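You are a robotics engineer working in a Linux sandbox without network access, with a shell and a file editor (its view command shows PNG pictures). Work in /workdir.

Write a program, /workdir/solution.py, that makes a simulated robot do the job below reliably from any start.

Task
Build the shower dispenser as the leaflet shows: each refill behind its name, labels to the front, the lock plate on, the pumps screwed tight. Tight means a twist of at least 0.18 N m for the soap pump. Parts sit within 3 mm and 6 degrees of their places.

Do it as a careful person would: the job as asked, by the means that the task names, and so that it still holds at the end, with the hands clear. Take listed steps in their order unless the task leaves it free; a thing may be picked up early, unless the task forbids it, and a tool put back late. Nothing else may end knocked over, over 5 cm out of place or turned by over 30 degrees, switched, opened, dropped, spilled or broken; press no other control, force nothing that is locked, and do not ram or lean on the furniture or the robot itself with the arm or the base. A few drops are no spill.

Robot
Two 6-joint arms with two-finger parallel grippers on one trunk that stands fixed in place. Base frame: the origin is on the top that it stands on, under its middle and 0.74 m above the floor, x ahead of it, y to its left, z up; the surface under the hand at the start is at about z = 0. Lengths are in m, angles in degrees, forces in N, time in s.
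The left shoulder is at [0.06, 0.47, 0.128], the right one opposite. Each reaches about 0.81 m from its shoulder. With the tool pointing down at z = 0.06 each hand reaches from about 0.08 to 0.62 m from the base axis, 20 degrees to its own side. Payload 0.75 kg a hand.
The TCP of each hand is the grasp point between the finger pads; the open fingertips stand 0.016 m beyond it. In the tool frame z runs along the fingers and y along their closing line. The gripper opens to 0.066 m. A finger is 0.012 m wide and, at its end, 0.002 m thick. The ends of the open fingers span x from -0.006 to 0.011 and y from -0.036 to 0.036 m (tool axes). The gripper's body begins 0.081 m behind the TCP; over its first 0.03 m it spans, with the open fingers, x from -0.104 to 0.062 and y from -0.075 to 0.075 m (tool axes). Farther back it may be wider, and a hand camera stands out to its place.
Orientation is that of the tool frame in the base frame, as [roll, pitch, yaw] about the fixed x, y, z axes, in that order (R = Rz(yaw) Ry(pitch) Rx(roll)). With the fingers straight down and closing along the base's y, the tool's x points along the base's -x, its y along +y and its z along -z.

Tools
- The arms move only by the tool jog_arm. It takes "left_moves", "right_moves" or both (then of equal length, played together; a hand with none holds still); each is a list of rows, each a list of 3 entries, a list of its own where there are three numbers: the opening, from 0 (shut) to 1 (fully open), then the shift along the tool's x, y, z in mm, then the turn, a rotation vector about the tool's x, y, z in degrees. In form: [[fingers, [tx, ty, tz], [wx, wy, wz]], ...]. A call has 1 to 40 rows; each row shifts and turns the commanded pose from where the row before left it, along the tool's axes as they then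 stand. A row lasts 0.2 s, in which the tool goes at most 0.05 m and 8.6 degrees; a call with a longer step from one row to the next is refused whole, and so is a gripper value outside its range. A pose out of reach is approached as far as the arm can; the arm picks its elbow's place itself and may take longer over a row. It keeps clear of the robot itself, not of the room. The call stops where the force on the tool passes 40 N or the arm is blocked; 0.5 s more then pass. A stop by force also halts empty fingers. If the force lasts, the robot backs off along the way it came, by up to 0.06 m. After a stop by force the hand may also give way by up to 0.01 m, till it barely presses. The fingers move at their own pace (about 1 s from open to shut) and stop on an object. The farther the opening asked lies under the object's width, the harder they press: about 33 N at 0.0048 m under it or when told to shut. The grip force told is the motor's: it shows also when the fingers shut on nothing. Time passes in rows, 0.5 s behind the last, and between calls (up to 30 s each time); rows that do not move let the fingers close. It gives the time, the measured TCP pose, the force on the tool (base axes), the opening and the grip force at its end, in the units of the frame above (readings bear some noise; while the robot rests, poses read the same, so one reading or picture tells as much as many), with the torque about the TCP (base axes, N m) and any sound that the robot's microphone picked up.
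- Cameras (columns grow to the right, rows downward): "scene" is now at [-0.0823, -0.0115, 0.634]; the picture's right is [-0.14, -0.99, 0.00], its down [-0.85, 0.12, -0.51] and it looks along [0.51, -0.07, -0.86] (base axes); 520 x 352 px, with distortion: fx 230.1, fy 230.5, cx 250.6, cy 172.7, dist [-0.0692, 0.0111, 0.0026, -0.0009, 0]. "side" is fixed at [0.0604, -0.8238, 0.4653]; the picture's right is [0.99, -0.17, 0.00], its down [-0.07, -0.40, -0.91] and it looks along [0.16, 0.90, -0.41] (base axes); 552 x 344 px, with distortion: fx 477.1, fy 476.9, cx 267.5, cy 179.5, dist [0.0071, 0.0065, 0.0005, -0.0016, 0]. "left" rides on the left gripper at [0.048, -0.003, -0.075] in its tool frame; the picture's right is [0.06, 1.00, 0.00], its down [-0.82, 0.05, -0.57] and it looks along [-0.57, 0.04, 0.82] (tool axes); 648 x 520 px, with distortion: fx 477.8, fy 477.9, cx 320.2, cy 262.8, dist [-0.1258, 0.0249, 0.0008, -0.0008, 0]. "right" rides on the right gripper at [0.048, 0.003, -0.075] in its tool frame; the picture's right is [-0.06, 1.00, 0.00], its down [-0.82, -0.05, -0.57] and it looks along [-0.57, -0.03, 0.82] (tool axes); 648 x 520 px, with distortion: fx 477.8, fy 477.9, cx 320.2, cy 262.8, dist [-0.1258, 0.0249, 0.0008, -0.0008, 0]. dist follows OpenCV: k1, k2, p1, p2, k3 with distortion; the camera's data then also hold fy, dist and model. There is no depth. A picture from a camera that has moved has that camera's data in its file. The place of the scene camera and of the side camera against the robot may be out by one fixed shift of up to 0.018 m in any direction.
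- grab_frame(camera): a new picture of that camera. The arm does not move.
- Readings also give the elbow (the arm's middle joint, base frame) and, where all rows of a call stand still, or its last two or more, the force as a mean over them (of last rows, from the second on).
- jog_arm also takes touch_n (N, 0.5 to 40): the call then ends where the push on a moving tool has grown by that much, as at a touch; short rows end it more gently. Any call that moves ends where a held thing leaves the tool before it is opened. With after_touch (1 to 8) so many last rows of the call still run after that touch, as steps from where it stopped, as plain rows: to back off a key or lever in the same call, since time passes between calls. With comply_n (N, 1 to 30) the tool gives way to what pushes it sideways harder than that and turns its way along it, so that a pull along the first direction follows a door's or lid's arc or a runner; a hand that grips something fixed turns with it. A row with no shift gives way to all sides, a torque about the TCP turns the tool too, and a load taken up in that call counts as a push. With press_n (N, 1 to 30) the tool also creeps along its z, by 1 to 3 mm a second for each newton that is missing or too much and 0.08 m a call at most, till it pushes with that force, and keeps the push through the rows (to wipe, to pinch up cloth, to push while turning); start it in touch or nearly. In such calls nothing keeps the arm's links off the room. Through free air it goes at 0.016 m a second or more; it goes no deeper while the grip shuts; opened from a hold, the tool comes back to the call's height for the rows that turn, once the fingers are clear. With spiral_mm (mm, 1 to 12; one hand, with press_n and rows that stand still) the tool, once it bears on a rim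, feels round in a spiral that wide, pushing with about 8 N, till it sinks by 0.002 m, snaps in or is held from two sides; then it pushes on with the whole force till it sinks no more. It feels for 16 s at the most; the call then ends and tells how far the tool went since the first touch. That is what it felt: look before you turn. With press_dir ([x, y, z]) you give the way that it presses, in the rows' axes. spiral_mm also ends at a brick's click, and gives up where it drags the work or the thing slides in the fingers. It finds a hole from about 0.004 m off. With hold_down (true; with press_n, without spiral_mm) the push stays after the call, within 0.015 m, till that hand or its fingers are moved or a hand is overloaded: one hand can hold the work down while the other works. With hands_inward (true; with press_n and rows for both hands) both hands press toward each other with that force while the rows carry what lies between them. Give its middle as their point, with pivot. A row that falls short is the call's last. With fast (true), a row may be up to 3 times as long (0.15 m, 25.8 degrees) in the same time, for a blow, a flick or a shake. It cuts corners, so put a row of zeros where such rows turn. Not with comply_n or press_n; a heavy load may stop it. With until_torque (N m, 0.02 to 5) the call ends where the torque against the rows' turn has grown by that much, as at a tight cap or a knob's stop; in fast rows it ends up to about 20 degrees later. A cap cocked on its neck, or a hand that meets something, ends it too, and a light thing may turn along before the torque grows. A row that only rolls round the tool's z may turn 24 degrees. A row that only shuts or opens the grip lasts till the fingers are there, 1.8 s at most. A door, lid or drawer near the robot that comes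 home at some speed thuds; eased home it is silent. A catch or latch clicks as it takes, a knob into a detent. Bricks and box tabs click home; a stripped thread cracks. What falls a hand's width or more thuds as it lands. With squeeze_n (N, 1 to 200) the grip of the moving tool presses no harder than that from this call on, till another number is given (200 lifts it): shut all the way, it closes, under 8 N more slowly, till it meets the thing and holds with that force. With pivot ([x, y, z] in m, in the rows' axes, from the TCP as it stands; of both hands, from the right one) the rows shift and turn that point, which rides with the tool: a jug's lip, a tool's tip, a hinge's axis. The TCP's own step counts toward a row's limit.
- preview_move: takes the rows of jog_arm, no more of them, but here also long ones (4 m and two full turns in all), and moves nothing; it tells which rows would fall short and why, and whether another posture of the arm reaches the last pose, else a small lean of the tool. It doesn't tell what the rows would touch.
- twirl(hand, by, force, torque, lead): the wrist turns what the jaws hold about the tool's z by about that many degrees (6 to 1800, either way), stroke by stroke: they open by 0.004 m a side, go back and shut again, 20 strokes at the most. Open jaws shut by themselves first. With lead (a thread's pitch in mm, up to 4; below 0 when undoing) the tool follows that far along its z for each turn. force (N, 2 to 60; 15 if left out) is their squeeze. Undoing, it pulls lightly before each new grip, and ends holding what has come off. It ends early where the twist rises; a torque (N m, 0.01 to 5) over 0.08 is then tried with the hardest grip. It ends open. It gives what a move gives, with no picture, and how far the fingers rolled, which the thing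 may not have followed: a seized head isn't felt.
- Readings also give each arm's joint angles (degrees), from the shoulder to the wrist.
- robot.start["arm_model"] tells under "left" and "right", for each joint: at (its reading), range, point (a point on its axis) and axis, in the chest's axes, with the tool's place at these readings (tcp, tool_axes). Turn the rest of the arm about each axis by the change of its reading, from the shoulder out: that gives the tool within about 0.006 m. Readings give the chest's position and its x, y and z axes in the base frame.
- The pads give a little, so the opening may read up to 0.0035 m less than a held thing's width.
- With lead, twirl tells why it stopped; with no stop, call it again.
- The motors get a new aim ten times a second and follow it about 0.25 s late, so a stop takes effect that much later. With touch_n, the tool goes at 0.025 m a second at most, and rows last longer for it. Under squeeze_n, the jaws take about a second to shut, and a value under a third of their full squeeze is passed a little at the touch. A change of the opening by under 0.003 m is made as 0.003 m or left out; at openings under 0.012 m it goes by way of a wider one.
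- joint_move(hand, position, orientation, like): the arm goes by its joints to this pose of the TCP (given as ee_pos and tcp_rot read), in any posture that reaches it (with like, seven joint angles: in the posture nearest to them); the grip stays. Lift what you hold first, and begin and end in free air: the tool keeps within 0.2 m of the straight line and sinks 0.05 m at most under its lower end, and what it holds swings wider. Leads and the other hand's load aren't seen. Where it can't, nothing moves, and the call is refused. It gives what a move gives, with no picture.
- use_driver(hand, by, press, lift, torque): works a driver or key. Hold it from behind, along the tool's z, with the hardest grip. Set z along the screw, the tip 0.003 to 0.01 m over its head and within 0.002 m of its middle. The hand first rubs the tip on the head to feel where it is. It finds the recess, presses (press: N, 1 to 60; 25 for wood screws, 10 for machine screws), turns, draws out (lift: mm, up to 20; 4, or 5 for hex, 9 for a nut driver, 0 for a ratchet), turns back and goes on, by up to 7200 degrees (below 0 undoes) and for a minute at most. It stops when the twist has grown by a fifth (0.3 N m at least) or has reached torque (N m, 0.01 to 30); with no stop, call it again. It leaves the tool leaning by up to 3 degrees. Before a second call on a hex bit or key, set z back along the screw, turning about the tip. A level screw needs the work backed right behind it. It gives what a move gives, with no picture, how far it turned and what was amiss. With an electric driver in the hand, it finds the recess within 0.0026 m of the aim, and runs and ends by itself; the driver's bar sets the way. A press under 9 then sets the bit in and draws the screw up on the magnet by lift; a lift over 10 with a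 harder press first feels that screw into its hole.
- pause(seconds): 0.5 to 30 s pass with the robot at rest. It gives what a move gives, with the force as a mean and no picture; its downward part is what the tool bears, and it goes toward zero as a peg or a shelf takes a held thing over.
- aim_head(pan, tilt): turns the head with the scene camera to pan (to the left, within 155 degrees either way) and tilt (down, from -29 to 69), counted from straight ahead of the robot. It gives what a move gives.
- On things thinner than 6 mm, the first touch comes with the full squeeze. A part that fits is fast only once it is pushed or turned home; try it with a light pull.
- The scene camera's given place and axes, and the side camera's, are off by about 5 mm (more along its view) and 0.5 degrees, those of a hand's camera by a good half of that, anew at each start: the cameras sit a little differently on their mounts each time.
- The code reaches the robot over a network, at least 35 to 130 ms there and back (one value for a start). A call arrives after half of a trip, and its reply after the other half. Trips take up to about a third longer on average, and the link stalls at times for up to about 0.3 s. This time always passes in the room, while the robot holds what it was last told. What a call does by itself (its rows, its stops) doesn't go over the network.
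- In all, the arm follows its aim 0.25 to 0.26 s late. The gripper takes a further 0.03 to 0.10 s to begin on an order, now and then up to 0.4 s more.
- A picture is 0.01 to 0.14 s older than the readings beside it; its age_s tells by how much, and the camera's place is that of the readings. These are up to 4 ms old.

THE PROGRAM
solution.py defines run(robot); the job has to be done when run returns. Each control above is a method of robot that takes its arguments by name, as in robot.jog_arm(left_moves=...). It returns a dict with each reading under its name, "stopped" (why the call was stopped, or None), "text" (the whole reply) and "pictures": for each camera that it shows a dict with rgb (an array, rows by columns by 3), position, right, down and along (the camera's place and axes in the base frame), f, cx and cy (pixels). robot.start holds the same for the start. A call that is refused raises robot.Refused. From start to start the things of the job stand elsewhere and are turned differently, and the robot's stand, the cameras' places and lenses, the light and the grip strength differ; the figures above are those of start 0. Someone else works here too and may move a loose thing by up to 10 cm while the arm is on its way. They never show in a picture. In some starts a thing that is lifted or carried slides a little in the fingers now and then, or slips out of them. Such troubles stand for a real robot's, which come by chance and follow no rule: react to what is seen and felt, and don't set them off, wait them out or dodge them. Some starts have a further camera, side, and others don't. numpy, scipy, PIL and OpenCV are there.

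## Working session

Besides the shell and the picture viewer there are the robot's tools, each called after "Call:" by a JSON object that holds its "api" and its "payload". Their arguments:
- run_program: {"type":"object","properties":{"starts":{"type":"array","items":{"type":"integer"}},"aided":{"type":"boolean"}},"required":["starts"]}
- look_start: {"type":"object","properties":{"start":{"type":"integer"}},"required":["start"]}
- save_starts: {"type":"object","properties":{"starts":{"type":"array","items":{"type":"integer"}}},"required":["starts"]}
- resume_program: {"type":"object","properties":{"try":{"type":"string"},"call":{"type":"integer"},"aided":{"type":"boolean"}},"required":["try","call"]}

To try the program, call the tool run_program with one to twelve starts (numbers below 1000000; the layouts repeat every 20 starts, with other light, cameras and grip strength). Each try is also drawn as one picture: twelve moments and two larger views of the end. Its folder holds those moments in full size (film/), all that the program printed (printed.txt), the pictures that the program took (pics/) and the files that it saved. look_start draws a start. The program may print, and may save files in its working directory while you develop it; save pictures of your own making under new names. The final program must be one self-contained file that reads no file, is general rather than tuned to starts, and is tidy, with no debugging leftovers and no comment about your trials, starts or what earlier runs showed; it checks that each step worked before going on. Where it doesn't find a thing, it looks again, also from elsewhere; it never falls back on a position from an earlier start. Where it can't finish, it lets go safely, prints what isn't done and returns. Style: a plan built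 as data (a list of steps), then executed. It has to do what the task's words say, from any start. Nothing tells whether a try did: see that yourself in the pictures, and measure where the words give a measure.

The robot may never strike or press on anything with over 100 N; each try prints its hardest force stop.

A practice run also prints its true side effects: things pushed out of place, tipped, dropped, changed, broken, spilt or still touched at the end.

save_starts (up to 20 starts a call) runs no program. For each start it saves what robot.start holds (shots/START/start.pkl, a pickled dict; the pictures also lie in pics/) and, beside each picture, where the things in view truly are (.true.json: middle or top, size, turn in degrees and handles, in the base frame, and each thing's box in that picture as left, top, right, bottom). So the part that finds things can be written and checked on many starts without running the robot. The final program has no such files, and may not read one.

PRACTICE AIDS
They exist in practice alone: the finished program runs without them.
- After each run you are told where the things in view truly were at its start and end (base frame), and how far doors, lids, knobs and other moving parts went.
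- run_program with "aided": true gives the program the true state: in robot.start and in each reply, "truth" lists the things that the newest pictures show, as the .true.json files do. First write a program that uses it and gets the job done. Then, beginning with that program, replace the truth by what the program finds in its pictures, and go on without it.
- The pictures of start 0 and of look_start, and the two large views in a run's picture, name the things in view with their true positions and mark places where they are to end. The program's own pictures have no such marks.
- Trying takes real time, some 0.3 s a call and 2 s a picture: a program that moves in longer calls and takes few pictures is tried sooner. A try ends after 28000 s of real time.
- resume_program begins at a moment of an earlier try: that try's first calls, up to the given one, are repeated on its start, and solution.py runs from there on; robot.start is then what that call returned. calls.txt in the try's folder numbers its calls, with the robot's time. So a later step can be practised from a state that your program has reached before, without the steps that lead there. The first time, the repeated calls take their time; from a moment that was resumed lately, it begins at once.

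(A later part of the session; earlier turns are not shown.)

View /workdir/runs/018_start0/film.png

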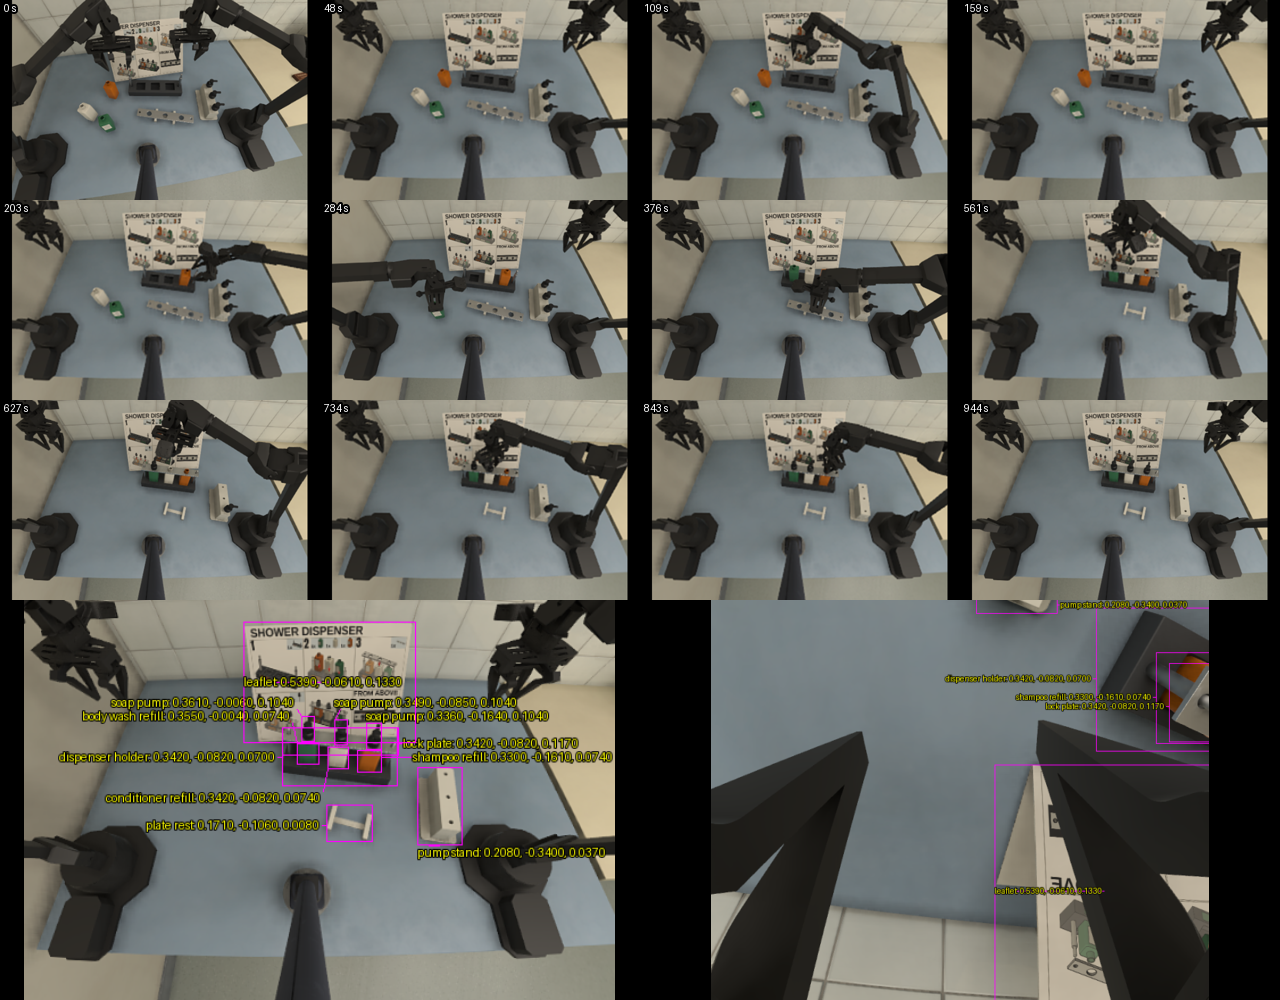

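```bash
cd /workdir && wc -l src/*.py dev/*.py && cat src/a_base.py src/b_shapes.py
```

```text
   157 src/a_base.py
   267 src/b_shapes.py
   246 src/c_vision.py
   162 src/d_world.py
   128 src/e_room.py
   233 src/f_plan.py
   154 src/g_arm.py
   210 src/h_eyes.py
   182 src/i_hands.py
   168 src/j_job.py
    16 dev/an1.py
    62 dev/ba.py
    34 dev/base0.py
    53 dev/base1.py
     6 dev/build.py
    57 dev/data.py
    29 dev/dbg.py
    39 dev/e1.py
    18 dev/e10.py
    29 dev/e11.py
    32 dev/e2.py
    33 dev/e3.py
    27 dev/e4.py
    20 dev/e5.py
    10 dev/e6.py
    36 dev/e7.py
    12 dev/e8.py
    33 dev/e9.py
    33 dev/err.py
     8 dev/f1.py
    36 dev/f2.py
    45 dev/f3.py
    18 dev/f4.py
    11 dev/f5.py
    13 dev/f6.py
    27 dev/kin.py
    37 dev/kin0.py
  1907 dev/lib.py
    19 dev/mock.py
    12 dev/mont.py
    20 dev/ortho.py
    38 dev/spy.py
    11 dev/t1.py
    47 dev/t2.py
    20 dev/t3.py
    31 dev/t4.py
    29 dev/t5.py
    29 dev/t5b.py
    16 dev/t6.py
    21 dev/t7.py
   161 dev/vis0.py
   114 dev/x0.py
  5156 total
import contextlib
import copy
import functools
import itertools
from dataclasses import dataclass

import cv2
import numpy as np

# ---------------------------------------------------------------- geometry

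X, Y, Z = np.eye(3)
MM = 0.001
DEG = np.pi / 180


def unit(v):
    v = np.asarray(v, float)
    return v / np.maximum(np.linalg.norm(v, axis=-1, keepdims=True), 1e-12)


def dot(a, b):
    return np.einsum("...i,...i", a, b)


def wrap(angle):
    return (angle + np.pi) % (2 * np.pi) - np.pi


def rot(vector):
    """Rotation matrix of a rotation vector."""
    return cv2.Rodrigues(np.array(vector, float))[0]


def rotvec(R):
    skew = np.array([R[2, 1] - R[1, 2], R[0, 2] - R[2, 0], R[1, 0] - R[0, 1]]) / 2
    if np.trace(R) > 0:
        return unit(skew) * np.arctan2(np.linalg.norm(skew), (np.trace(R) - 1) / 2)
    return cv2.Rodrigues(np.ascontiguousarray(R))[0].ravel()


def pose(p=(0, 0, 0), R=np.eye(3)):
    T = np.eye(4)
    T[:3, :3], T[:3, 3] = R, p
    return T


def turned(vector):
    return pose(R=rot(vector))


def inv(T):
    return pose(-T[:3, 3] @ T[:3, :3], T[:3, :3].T)


def apply(T, points):
    return np.asarray(points) @ T[:3, :3].T + T[:3, 3]


def exp(d):
    """Pose of a shift and a rotation vector."""
    return pose(d[:3], rot(d[3:]))


def log(T):
    return np.r_[T[:3, 3], rotvec(T[:3, :3])]


def adjoint(T):
    """Takes a small motion from the frame T to the frame that T is given in."""
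    A = np.zeros((6, 6))
    A[:3, :3] = A[3:, 3:] = T[:3, :3]
    A[:3, 3:] = np.cross(T[:3, 3], T[:3, :3].T).T
    return A


def raised(T, height):
    return pose(height * Z) @ T


def about(point, vector):
    """The motion that turns by a rotation vector about a point."""
    return pose(point) @ turned(vector) @ pose(-point)


def heading(R):
    """The part of a rotation that turns about z."""
    return np.arctan2(R[1, 0] - R[0, 1], R[0, 0] + R[1, 1])


def angle_between(a, b):
    return np.arccos(np.clip(dot(a, b), -1, 1))


def apart(A, B):
    """The distance and the angle between two poses."""
    way = log(inv(A) @ B)
    return np.linalg.norm(way[:3]), np.linalg.norm(way[3:])


def cheapest(entries, count=None):
    """Entries that begin with a cost, in its order."""
    return sorted(entries, key=lambda entry: entry[0])[:count]


def spread(x, y, z, rx, ry, rz):
    """Standard deviations of a pose, given in mm and degrees."""
    return np.array([x * MM, y * MM, z * MM, rx * DEG, ry * DEG, rz * DEG])


# ---------------------------------------------------------------- arm kinematics

DOWN = turned(np.pi * Y)
UPPER_ARM = np.array([0.0595, 0, 0.300])
FOREARM = 0.300
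WRIST_TO_TCP = 0.1997
JOINT_RANGE = DEG * np.array([[-170, 170], [-100, 66], [25, 165], [-165, 165], [15, 121], [-169, 169]])
SHOULDER = {"left": np.array([0.06, 0.47, 0.128]), "right": np.array([0.06, -0.47, 0.128])}


def chain(side, q):
    """The tool's pose, the joints' axes and a point on each axis."""
    R, axes = np.eye(3), []
    turns = []
    for axis, angle in zip((Z, Y, Y, Z, Y, Z), q):
        axes.append(R @ axis)
        R = R @ rot(axis * angle)
        turns.append(R)
    shoulder = SHOULDER[side]
    elbow = shoulder + turns[1] @ UPPER_ARM
    wrist = elbow + FOREARM * turns[2][:, 2]
    points = [shoulder, shoulder, elbow, wrist, wrist, wrist]
    return pose(wrist + WRIST_TO_TCP * R[:, 2], R), np.array(axes), np.array(points)


def forward(side, q):
    return chain(side, q)[0]


def inverse(side, T):
    """Joint angles, elbow up; the elbow comes out straight where T is out of reach."""
    wrist = T[:3, 3] - WRIST_TO_TCP * T[:3, 2] - SHOULDER[side]
    upper, crank = np.linalg.norm(UPPER_ARM), np.arctan2(UPPER_ARM[0], UPPER_ARM[2])
    bend = np.arccos(np.clip((wrist @ wrist - upper ** 2 - FOREARM ** 2) / (2 * upper * FOREARM), -1, 1))
    waist = np.arctan2(wrist[1], wrist[0])
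    lift = (np.arctan2(np.hypot(*wrist[:2]), wrist[2]) - crank
            - np.arctan2(FOREARM * np.sin(bend), upper + FOREARM * np.cos(bend)))
    M = (rot(Z * waist) @ rot(Y * (lift + bend + crank))).T @ T[:3, :3]
    return np.array([waist, lift, bend + crank, np.arctan2(M[1, 2], M[0, 2]),
                     np.arccos(np.clip(M[2, 2], -1, 1)), np.arctan2(M[2, 1], -M[2, 0])])


def room_in_joints(q):
    """How far the joints are from their limits; below 0 beyond them."""
    return min((q - JOINT_RANGE[:, 0]).min(), (JOINT_RANGE[:, 1] - q).min())


# ---------------------------------------------------------------- shapes of the things (mm)

OUTLINE, CREASE, MARK = range(3)
ANY = np.zeros(3)
DARK = -unit([1, 1, 1])
CREAM = unit([1, 0.45, -0.2])


class Shape:
    """Edge samples to match in pictures, and solids that hide things and are to be avoided.

    An edge sample has a place, a direction, the normals of its two faces, a rounding radius
    and a tint: the way in which the colour inside the edge differs from the one outside.
    """

    def __init__(self, tint):
        self.tint, self.table, self.boxes, self.cylinders = tint, np.zeros((0, 18)), [], []

    def edge(self, points, along, normal_a, normal_b, kind, radius=0, tint=None, weight=1):
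        columns = (points * MM, along, normal_a, normal_b, self.tint if tint is None else tint,
                   (kind, radius * MM, weight))
        self.table = np.r_[self.table, np.hstack([np.broadcast_to(c, points.shape) for c in columns])]

    def line(self, a, b, normal_a, normal_b, kind, count, **more):
        a, b = np.array(a, float), np.array(b, float)
        shares = (np.arange(count)[:, None] + 0.5) / max(count, 1)
        self.edge(a + shares * (b - a), unit(b - a), normal_a, normal_b, kind, **more)

    def ring(self, centre, size, up, kind, count, **more):
        angles = (np.arange(count) + 0.5) * 2 * np.pi / count
        out = np.c_[np.cos(angles), np.sin(angles), np.zeros(count)]
        self.edge(centre + size * out, np.cross(Z, out), up * Z, out, kind, **more)

    def patch(self, centre, u, v, normal, counts, **more):
        for (a, b), count, sign in ((s, n, k) for s, n in zip(((u, v), (v, u)), counts) for k in (-1, 1)):
            middle = centre + sign * b
            self.line(middle - 0.9 * a, middle + 0.9 * a, normal, sign * unit(b), MARK, count, **more)

    def rod(self, x, radius, bottom, top, count, trim=(1, 1), **more):
        self.cylinders.append(np.array([x, radius, bottom, top]) * MM)
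        for a, b in ((X, Y), (Y, -X), (-X, -Y), (-Y, X)):
            self.line((x, 0, bottom + trim[0]), (x, 0, top - trim[1]), a, b, OUTLINE, count, radius=radius, **more)

    def box(self, low, high, counts=(0, 0, 0), kind=CREASE, radii=(0, 0, 0), trim=0, underside=True, **more):
        low, high, axes = np.array(low, float), np.array(high, float), np.eye(3)
        self.boxes.append((low * MM, high * MM, max(radii) * MM))
        for i, sj, sk in itertools.product(range(3), (-1, 1), (-1, 1)):
            j, k = (i + 1) % 3, (i + 2) % 3
            normal_a, normal_b = sj * axes[j], sk * axes[k]
            if underside or normal_a[2] + normal_b[2] >= 0:
                middle = (low + high) / 2 + (normal_a + normal_b) * ((high - low) / 2 - radii[i])
                half = axes[i] * ((high - low)[i] / 2 - max(trim, radii[j], radii[k]))
                self.line(middle - half, middle + half, normal_a, normal_b, kind, counts[i], radius=radii[i], **more)

    def edges(self, eye):
        """Edge points as seen from eye, with their outward direction and whether they show."""
        centre, along, normal_a, normal_b, tint = np.hsplit(self.table[:, :15], 5)
        kind, radius, weight = self.table[:, 15:].T
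        across = eye - centre - dot(eye - centre, along)[:, None] * along
        out = np.cross(along, unit(across))
        out *= np.where(dot(out, normal_a + normal_b) < 0, -1, 1)[:, None]
        sine = np.minimum(radius / np.maximum(np.linalg.norm(across, axis=1), 1e-6), 0.9)[:, None]
        out = out * np.sqrt(1 - sine ** 2) + unit(across) * sine
        points = centre + radius[:, None] * out
        sight = unit(eye - points)
        face_a, face_b = dot(sight, normal_a), dot(sight, normal_b)
        outline, mark = face_a * face_b < 0, kind == MARK
        shows = np.select([kind == OUTLINE, mark], [outline, face_a > 0.15], np.maximum(face_a, face_b) > 0.03)
        off_surface = np.where(mark[:, None], normal_a, np.where(outline[:, None], out, normal_a + normal_b))
        plain = outline | mark
        return {"points": points, "along": along, "out": np.where(mark[:, None], normal_b, out),
                "probe": points + 1.2 * MM * off_surface, "tint": tint * plain[:, None],
                "weight": weight * np.where(plain, 1, 0.5), "shows": shows & (abs(dot(sight, along)) < 0.98)}

    def hides(self, points, eye):
        """Which points have a solid between them and the eye."""
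        ray = eye - points + 1e-9
        hidden = np.zeros(len(points), bool)
        for low, high, radius in self.boxes:
            inset = 0.3 * radius * (X + Y)
            a, b = (low + inset - points) / ray, (high - inset - points) / ray
            hidden |= np.maximum(np.minimum(a, b).max(1), 0) < np.minimum(np.maximum(a, b).min(1), 1)
        for x, radius, bottom, top in self.cylinders:
            start, flat = points[:, :2] - (x, 0), ray[:, :2]
            square = dot(flat, flat)
            middle = -dot(start, flat) / square
            half = np.sqrt(np.maximum(middle ** 2 - (dot(start, start) - radius ** 2) / square, 0))
            a, b = (bottom - points[:, 2]) / ray[:, 2], (top - points[:, 2]) / ray[:, 2]
            hidden |= (np.maximum(np.maximum(middle - half, np.minimum(a, b)), 0)
                       < np.minimum(np.minimum(middle + half, np.maximum(a, b)), 1))
        return hidden

    def bounds(self):
        """The lowest and the highest corner of each solid."""
        return np.array([box[:2] for box in self.boxes]
                        + [((x - r, -r, bottom), (x + r, r, top)) for x, r, bottom, top in self.cylinders])

    def near(self, points, margin):
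        """Which points lie within a margin of the box round all solids."""
        bounds = self.bounds()
        return ((points > bounds.min((0, 1)) - margin) & (points < bounds.max((0, 1)) + margin)).all(-1)

    def distance(self, points):
        """Signed distance of points from the solids."""
        gaps = [(abs(points - (low + high) / 2) - (high - low) / 2 + radius, radius)
                for low, high, radius in self.boxes]
        gaps += [(np.c_[np.hypot(points[:, 0] - x, points[:, 1]) - radius,
                        abs(points[:, 2] - (bottom + top) / 2) - (top - bottom) / 2], 0)
                 for x, radius, bottom, top in self.cylinders]
        return np.min([np.linalg.norm(np.maximum(gap, 0), axis=1) + np.minimum(gap.max(1), 0) - radius
                       for gap, radius in gaps], axis=0)


PITCH = 80
POCKETS = (-PITCH, 0, PITCH)
POST = 128
POCKET_FLOOR = 14
POST_SHOULDER = 113.6
NECK_TOP = 119
STAND_HOLES = (-65, 0, 65)
SIGN = {"height": 20.75, "out": 42, "half": (28, 9)}
LABEL = {"height": 63.6, "out": 23.9, "half": (13, 20)}
REFILLS = {
    "shampoo": {"tint": unit([1, -0.1, -0.8]), "hue": (0.77, 0.21)},
    "body wash": {"tint": unit([-0.6, 0.45, -0.7]), "hue": (0.18, 0.57)},
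    "conditioner": {"tint": CREAM, "hue": (0.4, 0.34)},
}


def refill_of_hue(hue):
    return min(REFILLS, key=lambda name: np.linalg.norm(hue - REFILLS[name]["hue"]))


def holder_shape(sides=()):
    """The holder, with its name signs on the given sides along y."""
    shape = Shape(DARK)
    shape.box((-144.7, -42, 3), (144.7, 42, 39.75), (50, 16, 6), trim=3)
    shape.boxes[0][1][2] = 38.2 * MM
    for x in POCKETS:
        shape.patch((x, 0, 38.2), 24.65 * X, 24.65 * Y, Z, (8, 8))
        for side in sides:
            shape.patch((x, side * SIGN["out"], SIGN["height"]), 35 * X, 12.8 * Z, side * Y, (8, 3), tint=ANY)
    for x in (-POST, POST):
        shape.rod(x, 6.95, 39.75, POST_SHOULDER, 12, trim=(10, 2), tint=ANY)
        shape.rod(x, 4, POST_SHOULDER, 137, 5, trim=(2, 1), tint=ANY)
        shape.ring((x, 0, POST_SHOULDER), 6.95, 1, CREASE, 12, tint=ANY, weight=0.5)
    return shape


def bottle_shape(name):
    shape = Shape(REFILLS[name]["tint"])
    shape.box((-23.9, -23.9, -0.5), (23.9, 23.9, 99.6), (10, 10, 22), OUTLINE, (4, 4, 6.7))
    shape.rod(0, 10.4, 99.6, NECK_TOP, 5, trim=(3, 2), tint=ANY, weight=0.5)
    shape.ring((0, 0, NECK_TOP), 10.4, 1, OUTLINE, 24, tint=ANY, weight=0.5)
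    shape.ring((0, 0, 118), 7.3, 1, MARK, 20, tint=DARK)
    return shape


def plate_shape(tint=ANY):
    shape = Shape(tint)
    shape.box((-139.8, -20.7, 0), (139.8, 20.7, 6), (50, 8, 0), trim=2, underside=False)
    for x, size, count in ((0, 13, 24), (PITCH, 13, 24), (-PITCH, 13, 24), (POST, 5, 12), (-POST, 5, 12)):
        shape.ring((x, 0, 6), size, 1, MARK, count, tint=-tint)
    return shape


def pump_shape():
    shape = Shape(DARK)
    for radius, bottom, top, count in ((15.4, 75.3, 92.7, 32), (10.3, 105.3, 114.9, 24)):
        shape.rod(0, radius, bottom, top, 6)
        shape.ring((0, 0, bottom), radius, -1, OUTLINE, count)
        shape.ring((0, 0, top), radius, 1, OUTLINE, count)
    shape.box((-4.3, -28.7, 108.9), (4.3, -9, 115.2), (3, 7, 2), OUTLINE, (1, 1, 1))
    shape.rod(0, 3, 0, 75.3, 14, trim=(2, 12), tint=-DARK)
    shape.ring((0, 0, 0), 3, -1, OUTLINE, 8, tint=-DARK)
    return shape


def stand_shape():
    shape = Shape(CREAM)
    shape.box((-21.75, -84.8, 7), (21.75, 84.8, 74), (8, 24, 8), trim=3, underside=False, weight=0.5)
    shape.box((-45, -90, 0), (45, 90, 7), (18, 40, 0), OUTLINE, trim=8)
    return shape


def leaflet_shape():
    shape = Shape(CREAM)
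    shape.box((-210, 0, 0), (210, 3, 303), (40, 0, 30), OUTLINE, trim=5)
    return shape


def finger_shape(opening):
    """The outline of both fingers, in the tool's frame."""
    shape = Shape(DARK)
    for sign in (-1, 1):
        for a, b, out, count in (((8, -0.05, 15.85), (0.5, -0.13, 15.7), -Y, 8),
                                 ((8.8, 2.67, 13.8), (13.52, 13.21, -10), X, 16),
                                 ((-3.54, 0.43, 10), (-18.14, 4.53, -30), -Y, 16)):
            a, b, out = (v * (1, sign, 1) for v in (a + opening / MM / 2 * Y, b + opening / MM / 2 * Y, out))
            shape.line(a, b, unit(X - Z), out, MARK, count)
    return shape


FINGER_HULLS = MM * np.array([
    [(9, 0, 16), (8.4, 2, 16), (-1, 0, 16), (20, 27, -42), (-24, 6, -46), (-24, 45, -46)],
    [(19, 4, -33), (19, 60, -33), (-10, 4, -30), (-24, 6, -46), (-24, 60, -46), (10, 60, -50)]])


def plain_shape(boxes=(), rods=()):
    shape = Shape(ANY)
    for low, high in boxes:
        shape.box(low, high)
    for x, radius, bottom, top in rods:
        shape.rod(x, radius, bottom, top, 0)
    return shape


ARM_BASE = plain_shape([((-190, -50, 0), (0, 50, 60))], [(0, 95, 0, 45), (0, 55, 45, 170)])
PLATE_REST = plain_shape([((-51, -34, -16), (-39, 34, -1)), ((39, -34, -16), (51, 34, -1))])
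SPOUT = plain_shape([((-4.3, -28.7, 108.9), (4.3, -9, 115.2))])
FIXTURES = {
    "mast": ((0, 0, 0), plain_shape(rods=[(0, 50, 0, 110), (-25, 40, 110, 250), (-65, 42, 250, 400)])),
    "left base": (SHOULDER["left"] * (1, 1, 0), ARM_BASE),
    "right base": (SHOULDER["right"] * (1, 1, 0), ARM_BASE),
}
WALLS = {
    "left wall": ((0, 0.59, 0), plain_shape([((-500, 0, 0), (900, 300, 900))])),
    "right wall": ((0, -0.61, 0), plain_shape([((-500, -300, 0), (900, 0, 900))])),
    "back wall": ((0.63, 0, 0), plain_shape([((0, -900, 0), (300, 900, 900))])),
}


def balls_in_box(low, high, radius):
    """Balls (x, y, z, radius; m) that fill a box given in mm."""
    ticks = [np.linspace(a + radius, b - radius, int(np.ceil((b - a - 2 * radius) / (1.5 * radius))) + 1)
             if b - a > 2 * radius else [(a + b) / 2] for a, b in zip(low, high)]
    return MM * np.array([(*point, radius) for point in itertools.product(*ticks)])


def one_finger():
    balls = []
    for z in (15, 10, 5, 0, -6, -13, -21, -30, -40, -52, -66):
        share = min((16 - z) / 58, 1)
        inner, outer = 6 * share, 2 + 27 * share
        radius = max((outer - inner) / 2, 1.5)
        balls.append(balls_in_box((-1 - 26 * share, inner, z), (9 + 11 * share, outer, z), radius))
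    return np.vstack(balls)


def finger_balls(opening):
    balls = FINGER_BALLS + (0, opening / 2, 0, 0)
    return np.r_[balls, balls * (1, -1, 1, 1)]


FINGER_BALLS = one_finger()
HAND_BALLS = np.vstack([balls_in_box((-26, -77, -112), (18, 77, -76), 18),
                        balls_in_box((15, -14, -98), (62, 14, -70), 14),
                        balls_in_box((-36, -28, -225), (26, 28, -105), 29),
                        balls_in_box((-108, -24, -142), (-30, 24, -97), 20)])
CARRIED_BALLS = {
    "bottle": np.r_[balls_in_box((-24.5, -24.5, 0), (24.5, 24.5, 100), 10), [[0, 0, 0.11, 0.011]]],
    "plate": balls_in_box((-141, -22, -1), (141, 22, 7), 5),
    "pump": np.r_[balls_in_box((-3, -3, 0), (3, 3, 78), 3), balls_in_box((-15, -15, 75), (15, 15, 116), 10),
                  balls_in_box((-4, -30, 108), (4, -9, 116), 4)],
}
```

```bash
cd /workdir && cat src/c_vision.py src/d_world.py
```

```text
# ---------------------------------------------------------------- matching shapes in pictures

FLATNESS = np.diag(spread(0.2, 0.2, 0.2, 0.15, 0.15, 0.15) ** 2)
TILE = 0.14
TILES = list(itertools.product(np.arange(-0.06, 0.66, TILE), np.arange(-0.49, 0.5, TILE)))


def picture_pose(picture):
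    axes = np.array([picture["right"], picture["down"], picture["along"]], float).T
    u, _, vt = np.linalg.svd(axes)
    return pose(picture["position"], u @ vt)


def thinned(edges, count):
    some = np.unique(np.linspace(0, len(edges["points"]) - 1, count).astype(int))
    return {key: value[some] for key, value in edges.items()}


def hue_of(light):
    """The shares of red and green in most of the light."""
    light = np.median(light, axis=(0, 1))
    return light[:2] / light.sum()


def ink_in(light):
    """How much darker than their ground the darkest strokes in a patch are."""
    grey = light.mean(2)
    return 1 - np.percentile(cv2.GaussianBlur(grey, (0, 0), 1) / cv2.GaussianBlur(grey, (0, 0), 5), 4)


class View:
    """One picture, with its lens and the frame of its camera."""

    def __init__(self, picture, camera):
        rgb = np.asarray(picture["rgb"], np.float32)
        self.camera = camera
        self.colour = cv2.GaussianBlur(rgb, (0, 0), 1.2)
        self.light = cv2.GaussianBlur((rgb / 255) ** 2.2, (0, 0), 0.7)
        self.focal = np.float32([picture["f"], picture.get("fy", picture["f"])])
        self.centre = np.float32([picture["cx"], picture["cy"]])
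        self.lens = np.float32(picture.get("dist", np.zeros(5)))
        self.free = np.zeros(rgb.shape[:2], np.uint8)
        self.free[4:-4, 4:-4] = 1

    def pixels(self, points):
        """Where points given in the camera's frame show."""
        x, y = (points[..., i] / np.maximum(points[..., 2], 1e-3) for i in (0, 1))
        k1, k2, p1, p2 = self.lens[:4]
        r2 = np.minimum(x * x + y * y, 2.2)
        gain = 1 + k1 * r2 + k2 * r2 * r2
        return np.stack([x * gain + 2 * p1 * x * y + p2 * (r2 + 2 * x * x),
                         y * gain + 2 * p2 * x * y + p1 * (r2 + 2 * y * y)], -1) * self.focal + self.centre

    @staticmethod
    def read(image, pixels):
        """The image's values at a table of pixels."""
        return cv2.remap(image, pixels.astype(np.float32), None, cv2.INTER_LINEAR, borderMode=cv2.BORDER_REPLICATE)

    def cover(self, points, margin):
        """Leaves out of the picture the hull of these points (in the camera's frame)."""
        hull = cv2.convexHull(np.clip(self.pixels(points), -5000, 5000).round().astype(np.int32))
        cv2.fillConvexPoly(self.free, hull, 0)
        cv2.polylines(self.free, [hull], True, 0, 2 * margin)

    def cover_fingers(self, opening):
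        for hull, sign in itertools.product(FINGER_HULLS, (-1, 1)):
            corners = (hull + opening / 2 * Y) * (1, sign, 1)
            points = np.linspace(corners[:, None], corners[None], 6).reshape(-1, 3)
            self.cover(apply(inv(self.camera.local), points), 6)

    def cover_balls(self, balls):
        """Leaves out of the picture these balls (in the base frame)."""
        centres = apply(inv(self.camera.pose()), balls[:, :3])
        for centre, pixel, radius in zip(centres, self.pixels(centres), balls[:, 3]):
            if centre[2] > 0.05:
                size = self.focal[0] * (radius + 0.012) / centre[2]
                cv2.circle(self.free, np.clip(pixel, -5000, 5000).astype(int).tolist(), int(size), 0, -1)

    def without(self, things):
        """The same picture with these things left out."""
        view = copy.copy(self)
        view.free = self.free.copy()
        for thing in things:
            for bounds in thing.shape.bounds():
                corners = apply(inv(self.camera.pose()) @ thing.pose(), list(itertools.product(*bounds.T)))
                if (corners[:, 2] > 0.02).all():
                    view.cover(corners, 1)
        return view

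    def shows(self, points, others):
        """Which points (in the camera's frame) are in the picture, with none of the others before them."""
        column, row = np.clip(self.pixels(points).round(), 0, np.subtract(self.free.shape[::-1], 1)).astype(int).T
        keep = (points[:, 2] > 0.02) & (self.free[row, column] > 0)
        for other, to_other in others:
            keep[keep] = ~other.hides(apply(to_other, points[keep]), to_other[:3, 3])
        return keep

    def outline(self, shape, T, others=None):
        """The edge points that show when shape has the pose T in the camera's frame.

        Without others, only the shape itself hides any, and the picture has no bounds.
        """
        eye = inv(T)[:3, 3]
        edges = shape.edges(eye)
        keep = edges["shows"]
        if others is not None:
            keep &= self.shows(apply(T, edges["probe"]), others)
        keep[keep] = ~shape.hides(edges["probe"][keep], eye)
        edges = {key: value[keep] for key, value in edges.items()}
        edges["pixels"] = self.pixels(apply(T, edges["points"]))

        def slope(direction):
            return (self.pixels(apply(T, edges["points"] + 1e-5 * direction)) - edges["pixels"]) / 1e-5

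        edges["tangent"] = unit(slope(edges["along"]))
        normal = edges["tangent"][:, ::-1] * (-1, 1)
        edges["normal"] = normal * np.where(dot(normal, slope(edges["out"])) < 0, -1, 1)[:, None]
        shift = np.stack([dot(slope(axis), edges["normal"]) for axis in (X, Y, Z)], 1)
        edges["jacobian"] = np.c_[shift, np.cross(edges["points"], shift)]
        return edges

    @staticmethod
    def contrast(inside, outside, tint):
        """How strongly the colour steps, in the expected way where there is one."""
        step = inside - outside
        size = np.where(tint.any(-1), np.maximum(dot(step, tint), 0), 0.8 * np.sqrt(dot(step, step)))
        return size / np.sqrt(((inside + outside).mean(-1) / 2 + 20) / 100)

    def match(self, edges, reach, width):
        """For each edge point: the offset to the picture's edge along its normal, and that edge's strength."""
        steps = np.arange(-reach - 1, reach + 1.01, 0.5)
        line = edges["pixels"][:, None] + steps[:, None] * edges["normal"][:, None]
        light = sum(self.read(self.light, line + k * edges["tangent"][:, None]) for k in (-2, 0, 2)) / 3
        colour = 255 * light ** (1 / 2.2)
        size = self.contrast(colour[:, :-4], colour[:, 4:], edges["tint"][:, None])
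        steps, rows = steps[2:-2], np.arange(len(line))
        peak = (size > np.roll(size, 1, 1)) & (size >= np.roll(size, -1, 1)) & (size > 4)
        peak[:, [0, -1]] = False
        strength = peak * size ** 2 / (size ** 2 + 100) * np.sqrt(size / (size.max(1, keepdims=True) + 1e-6))
        best = (strength / (1 + (steps / width) ** 2)).argmax(1)

        def summit(curve, i):
            a, b, c = (curve[rows, np.clip(i + k, 0, len(steps) - 1)] for k in (-1, 0, 1))
            return steps[i] + np.clip(0.25 * (a - c) / np.minimum(a - 2 * b + c, -1e-9), -0.3, 0.3), b >= np.maximum(a, c)

        steepness = np.linalg.norm(light[:, :-4] - light[:, 4:], axis=2)
        near = abs(np.arange(len(steps)) - best[:, None]) <= 2
        exact, is_summit = summit(steepness, (steepness * near).argmax(1))
        return np.where(is_summit, exact, summit(size, best)[0]), strength[rows, best]

    def agreement(self, edges, points, gap):
        """For each row of places (in the camera's frame) for the edge points, how well the picture agrees."""
        pixels = self.pixels(points.astype(np.float32))
        sides = (self.read(self.colour, pixels + k * gap * edges["normal"]) for k in (-1, 1))
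        size = self.contrast(*sides, edges["tint"].astype(np.float32))
        return (size / (size + 20) * self.read(self.free, pixels)) @ edges["weight"] / edges["weight"].sum()

    def search(self, edges, T, doubt):
        """A few motions within the doubt (a covariance) that bring the edges onto the picture's."""
        rng = np.random.default_rng(0)
        some = thinned(edges, 120)
        root = np.linalg.cholesky(doubt)
        sway = np.percentile(np.linalg.norm(edges["jacobian"] @ root, axis=1), 80)
        best = np.zeros((1, 6))
        for scatter, gap in ((1.4, np.clip(sway / 3, 2, 14)), (0.4, np.clip(sway / 6, 2, 7)), (0.15, 3), (0.06, 2)):
            draws = np.r_[best, best[rng.integers(len(best), size=1500)] + scatter * rng.normal(size=(1500, 6))]
            motion = (draws @ root.T)[:, None]
            swing = np.cross(motion[..., 3:], some["points"])
            points = some["points"] + motion[..., :3] + swing + np.cross(motion[..., 3:], swing) / 2
            best = draws[np.argsort(0.002 * dot(draws, draws) - self.agreement(some, apply(T, points), gap))[:30]]
        chosen = []
        for motion in best @ root.T:
            if all(abs(edges["jacobian"] @ (motion - other)).mean() > 2 for other in chosen):
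                chosen.append(motion)
        return chosen[:2]

    def refine(self, shape, T, doubt, others, motion):
        prior = np.linalg.inv(doubt)
        for reach, width in ((8, 4), (6, 2.5), (4, 1.5), (3, 1), (3, 1)):
            edges = self.outline(shape, T @ exp(motion), others)
            if len(edges["points"]) < 12:
                return None
            offset, strength = self.match(edges, reach, width)
            weighted = edges["jacobian"].T * edges["weight"] * strength / (width ** 2 + offset ** 2)
            information = weighted @ edges["jacobian"]
            change = np.linalg.solve(information + prior, weighted @ offset - prior @ motion)
            motion = log(exp(motion) @ exp(change))
        found = np.minimum(2 * strength, 1) * np.exp(-(offset / 1.3) ** 2)
        return {"pose": T @ exp(motion), "edges": edges, "count": len(found),
                "information": information, "slope": weighted @ offset - information @ change,
                "score": found @ edges["weight"] / edges["weight"].sum() - 0.003 * motion @ prior @ motion}

    def fit(self, shape, T, doubt, others=()):
        """The best fit of shape near the pose T in the camera's frame; None if too little of it shows."""
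        edges = self.outline(shape, T, others)
        if len(edges["points"]) < 20:
            return None
        starts = [np.zeros(6)]
        if np.percentile(dot(edges["jacobian"] @ doubt, edges["jacobian"]), 80) > 2.5 ** 2:
            starts += self.search(edges, T, doubt)
        fits = [self.refine(shape, T, doubt, others, motion) for motion in starts]
        return max(filter(None, fits), key=lambda fit: fit["score"], default=None)

    def share(self, shape, fit):
        """How much of the shape's outline a fit could see."""
        return fit["count"] / len(self.outline(shape, fit["pose"])["points"])

    def scan(self, shape, rest, yaws, step):
        """Poses of shape at rest on the table, a grid step apart, from the one that agrees best downward."""
        to_camera = inv(self.camera.pose())
        ticks = np.arange(-TILE / 2, TILE / 2, step) + step / 2
        shifts = np.array(list(itertools.product(ticks, ticks, [0])))
        found = []
        for x, y in TILES:
            spots = apply(to_camera, shifts + (x, y, rest[2, 3]))
            if not self.shows(spots, ()).any():
                continue
            gap = np.clip(step * self.focal[0] / spots[:, 2].mean(), 2, 14)
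            for yaw in yaws:
                T = pose((x, y, 0)) @ turned(Z * yaw) @ rest
                edges = self.outline(shape, to_camera @ T)
                if len(edges["points"]) >= 20:
                    edges = thinned(edges, 48)
                    points = apply(to_camera @ T, edges["points"]) + (shifts @ to_camera[:3, :3].T)[:, None]
                    scores = self.agreement(edges, points, gap)
                    found += [(scores[i], pose(shifts[i]) @ T) for i in np.argsort(-scores)[:2]]
        chosen = []
        for _, T in sorted(found, key=lambda entry: -entry[0])[:300]:
            if all(np.linalg.norm(log(inv(other) @ T) * (1, 1, 1, 0.05, 0.05, 0.05)) > 0.025 for other in chosen):
                chosen.append(T)
                yield T

    def inside(self, edges):
        """The light from just inside the edges."""
        return self.read(self.light, (edges["pixels"] - 3 * edges["normal"])[None])

    def patch(self, T, field, others):
        """The light from a field that faces -y in the frame T (given in the camera's); None unless it shows."""
        xs, zs = (np.arange(-size, size + 0.1, 0.5) for size in field["half"])
        points = apply(T, MM * np.stack(np.broadcast_arrays(xs, -field["out"], field["height"] + zs[:, None]), -1))
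        probes = points[::4, ::4].reshape(-1, 3) - 2 * MM * T[:3, 1]
        if dot(T[:3, 1], unit(probes.mean(0))) > 0.35 and self.shows(probes, others).all():
            return self.read(self.light, self.pixels(points))
        return None


# ---------------------------------------------------------------- what is known of the room

PLAY = spread(0.4, 0.4, 0.4, 0.1, 0.1, 0.06)


class Frame:
    """An uncertain pose relative to a parent frame (the table if there is none)."""

    def __init__(self, world, parent, local, sigma):
        self.world = world
        self.index = world.enrol(self)
        self.seat(parent, local, sigma)

    def seat(self, parent, local, sigma):
        """Gives the frame a new place, unrelated to what was known of it."""
        self.parent, self.local = parent, local
        self.world.covariance[self.index, :] = self.world.covariance[:, self.index] = 0
        self.loosen(sigma)

    def loosen(self, sigma):
        self.world.covariance[self.index, self.index] += np.diag(sigma ** 2)

    def pose(self):
        return self.parent.pose() @ self.local if self.parent else self.local

    def own_motion(self):
        return adjoint(self.pose())

    def jacobian(self):
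        """How the frame moves with each unknown of the world."""
        J = self.parent.jacobian() if self.parent else np.zeros((6, len(self.world.covariance)))
        J[:, self.index] = self.own_motion()
        return J

    def correct(self, change):
        self.local = self.local @ exp(change)

    def root(self):
        return self.parent.root() if self.parent else self

    def rides_on(self, frame):
        return self is frame or (self.parent is not None and self.parent.rides_on(frame))


class Joints(Frame):
    """The end of an arm; its unknowns are the offsets of the joints' readings."""

    def __init__(self, world, side):
        self.side, self.offsets, self.angles = side, np.zeros(6), np.zeros(6)
        foot = Frame(world, None, pose(SHOULDER[side]), spread(5, 5, 3, 0.4, 0.4, 0.1))
        super().__init__(world, foot, np.eye(4), DEG * np.array([0.7, 0.6, 0.6, 2.5, 2.5, 2.5]))

    def footing(self):
        return self.parent.pose() @ pose(-SHOULDER[self.side])

    def pose(self):
        return self.footing() @ forward(self.side, self.angles + self.offsets)

    def angles_for(self, T):
        """The readings at which the tool truly has the pose T."""
        return inverse(self.side, inv(self.footing()) @ T) - self.offsets

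    def own_motion(self):
        _, axes, points = chain(self.side, self.angles + self.offsets)
        return adjoint(self.footing()) @ np.c_[np.cross(points, axes), axes].T

    def correct(self, change):
        self.offsets = self.offsets + change


@dataclass(eq=False)
class Place:
    """Where a thing rests: on what, how, how deep it sits in it, and how surely it takes that pose."""
    parent: Frame | None
    local: np.ndarray
    sigma: np.ndarray
    depth: float = 0
    cost: float = 0

    def pose(self):
        return self.parent.pose() @ self.local if self.parent else self.local


class Thing(Frame):
    """A thing in the room. Its doubts are given along the table's axes."""

    def __init__(self, world, name, kind, shape):
        self.name, self.kind, self.shape = name, kind, shape
        self.place = None
        super().__init__(world, None, np.eye(4), np.full(6, 1e-6))

    def put(self, place):
        self.place = place
        self.seat(place.parent, place.local, place.sigma)

    def lose(self):
        self.local, self.place, self.parent = self.pose(), None, None

    def loosen(self, sigma):
        self.world.covariance[self.index, self.index] += level_doubt(self.pose(), sigma)

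    def middle(self):
        bounds = self.shape.bounds()
        return apply(self.pose(), (bounds.min((0, 1)) + bounds.max((0, 1))) / 2)


def level_doubt(T, sigma):
    """The covariance, in the frame T, of doubts along the table's axes."""
    A = adjoint(pose(R=T[:3, :3].T))
    return A * sigma ** 2 @ A.T


class World:
    """A Kalman filter over the errors of arms and cameras and the poses of the things."""

    def __init__(self):
        self.frames, self.covariance = [], np.zeros((0, 0))

    def enrol(self, frame):
        self.frames.append(frame)
        self.covariance = np.pad(self.covariance, (0, 6))
        return slice(len(self.covariance) - 6, len(self.covariance))

    def things(self):
        return [frame for frame in self.frames if isinstance(frame, Thing) and frame.place]

    @staticmethod
    def relation(frame, camera):
        """The frame's pose as the camera sees it, and how that changes with the unknowns."""
        T = frame.pose()
        return inv(camera.pose()) @ T, adjoint(inv(T)) @ (frame.jacobian() - camera.jacobian())

    def doubt(self, frame, camera):
        J = self.relation(frame, camera)[1]
        return J @ self.covariance @ J.T + FLATNESS

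    def screens(self, view, thing, T=None):
        """The other things, each with the way from the camera's frame to its own, were the thing at T."""
        eye = view.camera.pose()
        moved = eye if T is None else thing.pose() @ inv(T) @ eye
        return [(other.shape, inv(other.pose()) @ (moved if other.rides_on(thing) else eye))
                for other in self.things() if other is not thing and other.kind != "wall"]

    def fit(self, view, thing, extra=np.zeros(6)):
        return view.fit(thing.shape, self.relation(thing, view.camera)[0],
                        self.doubt(thing, view.camera) + level_doubt(thing.pose(), extra), self.screens(view, thing))

    def learn(self, frame, camera, fit):
        """Takes a fit of the frame's shape into the filter."""
        H, done = fit["information"], np.zeros(len(self.covariance))
        for _ in range(3):
            T, J = self.relation(frame, camera)
            cross = self.covariance @ J.T
            gain = cross @ np.linalg.inv(np.eye(6) + H @ (J @ cross + FLATNESS))
            change = gain @ (fit["slope"] + H @ (log(inv(T) @ fit["pose"]) + J @ done)) - done
            for other in self.frames:
                other.correct(change[other.index])
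            done += change
        self.covariance -= gain @ H @ cross.T
        self.covariance = (self.covariance + self.covariance.T) / 2
```

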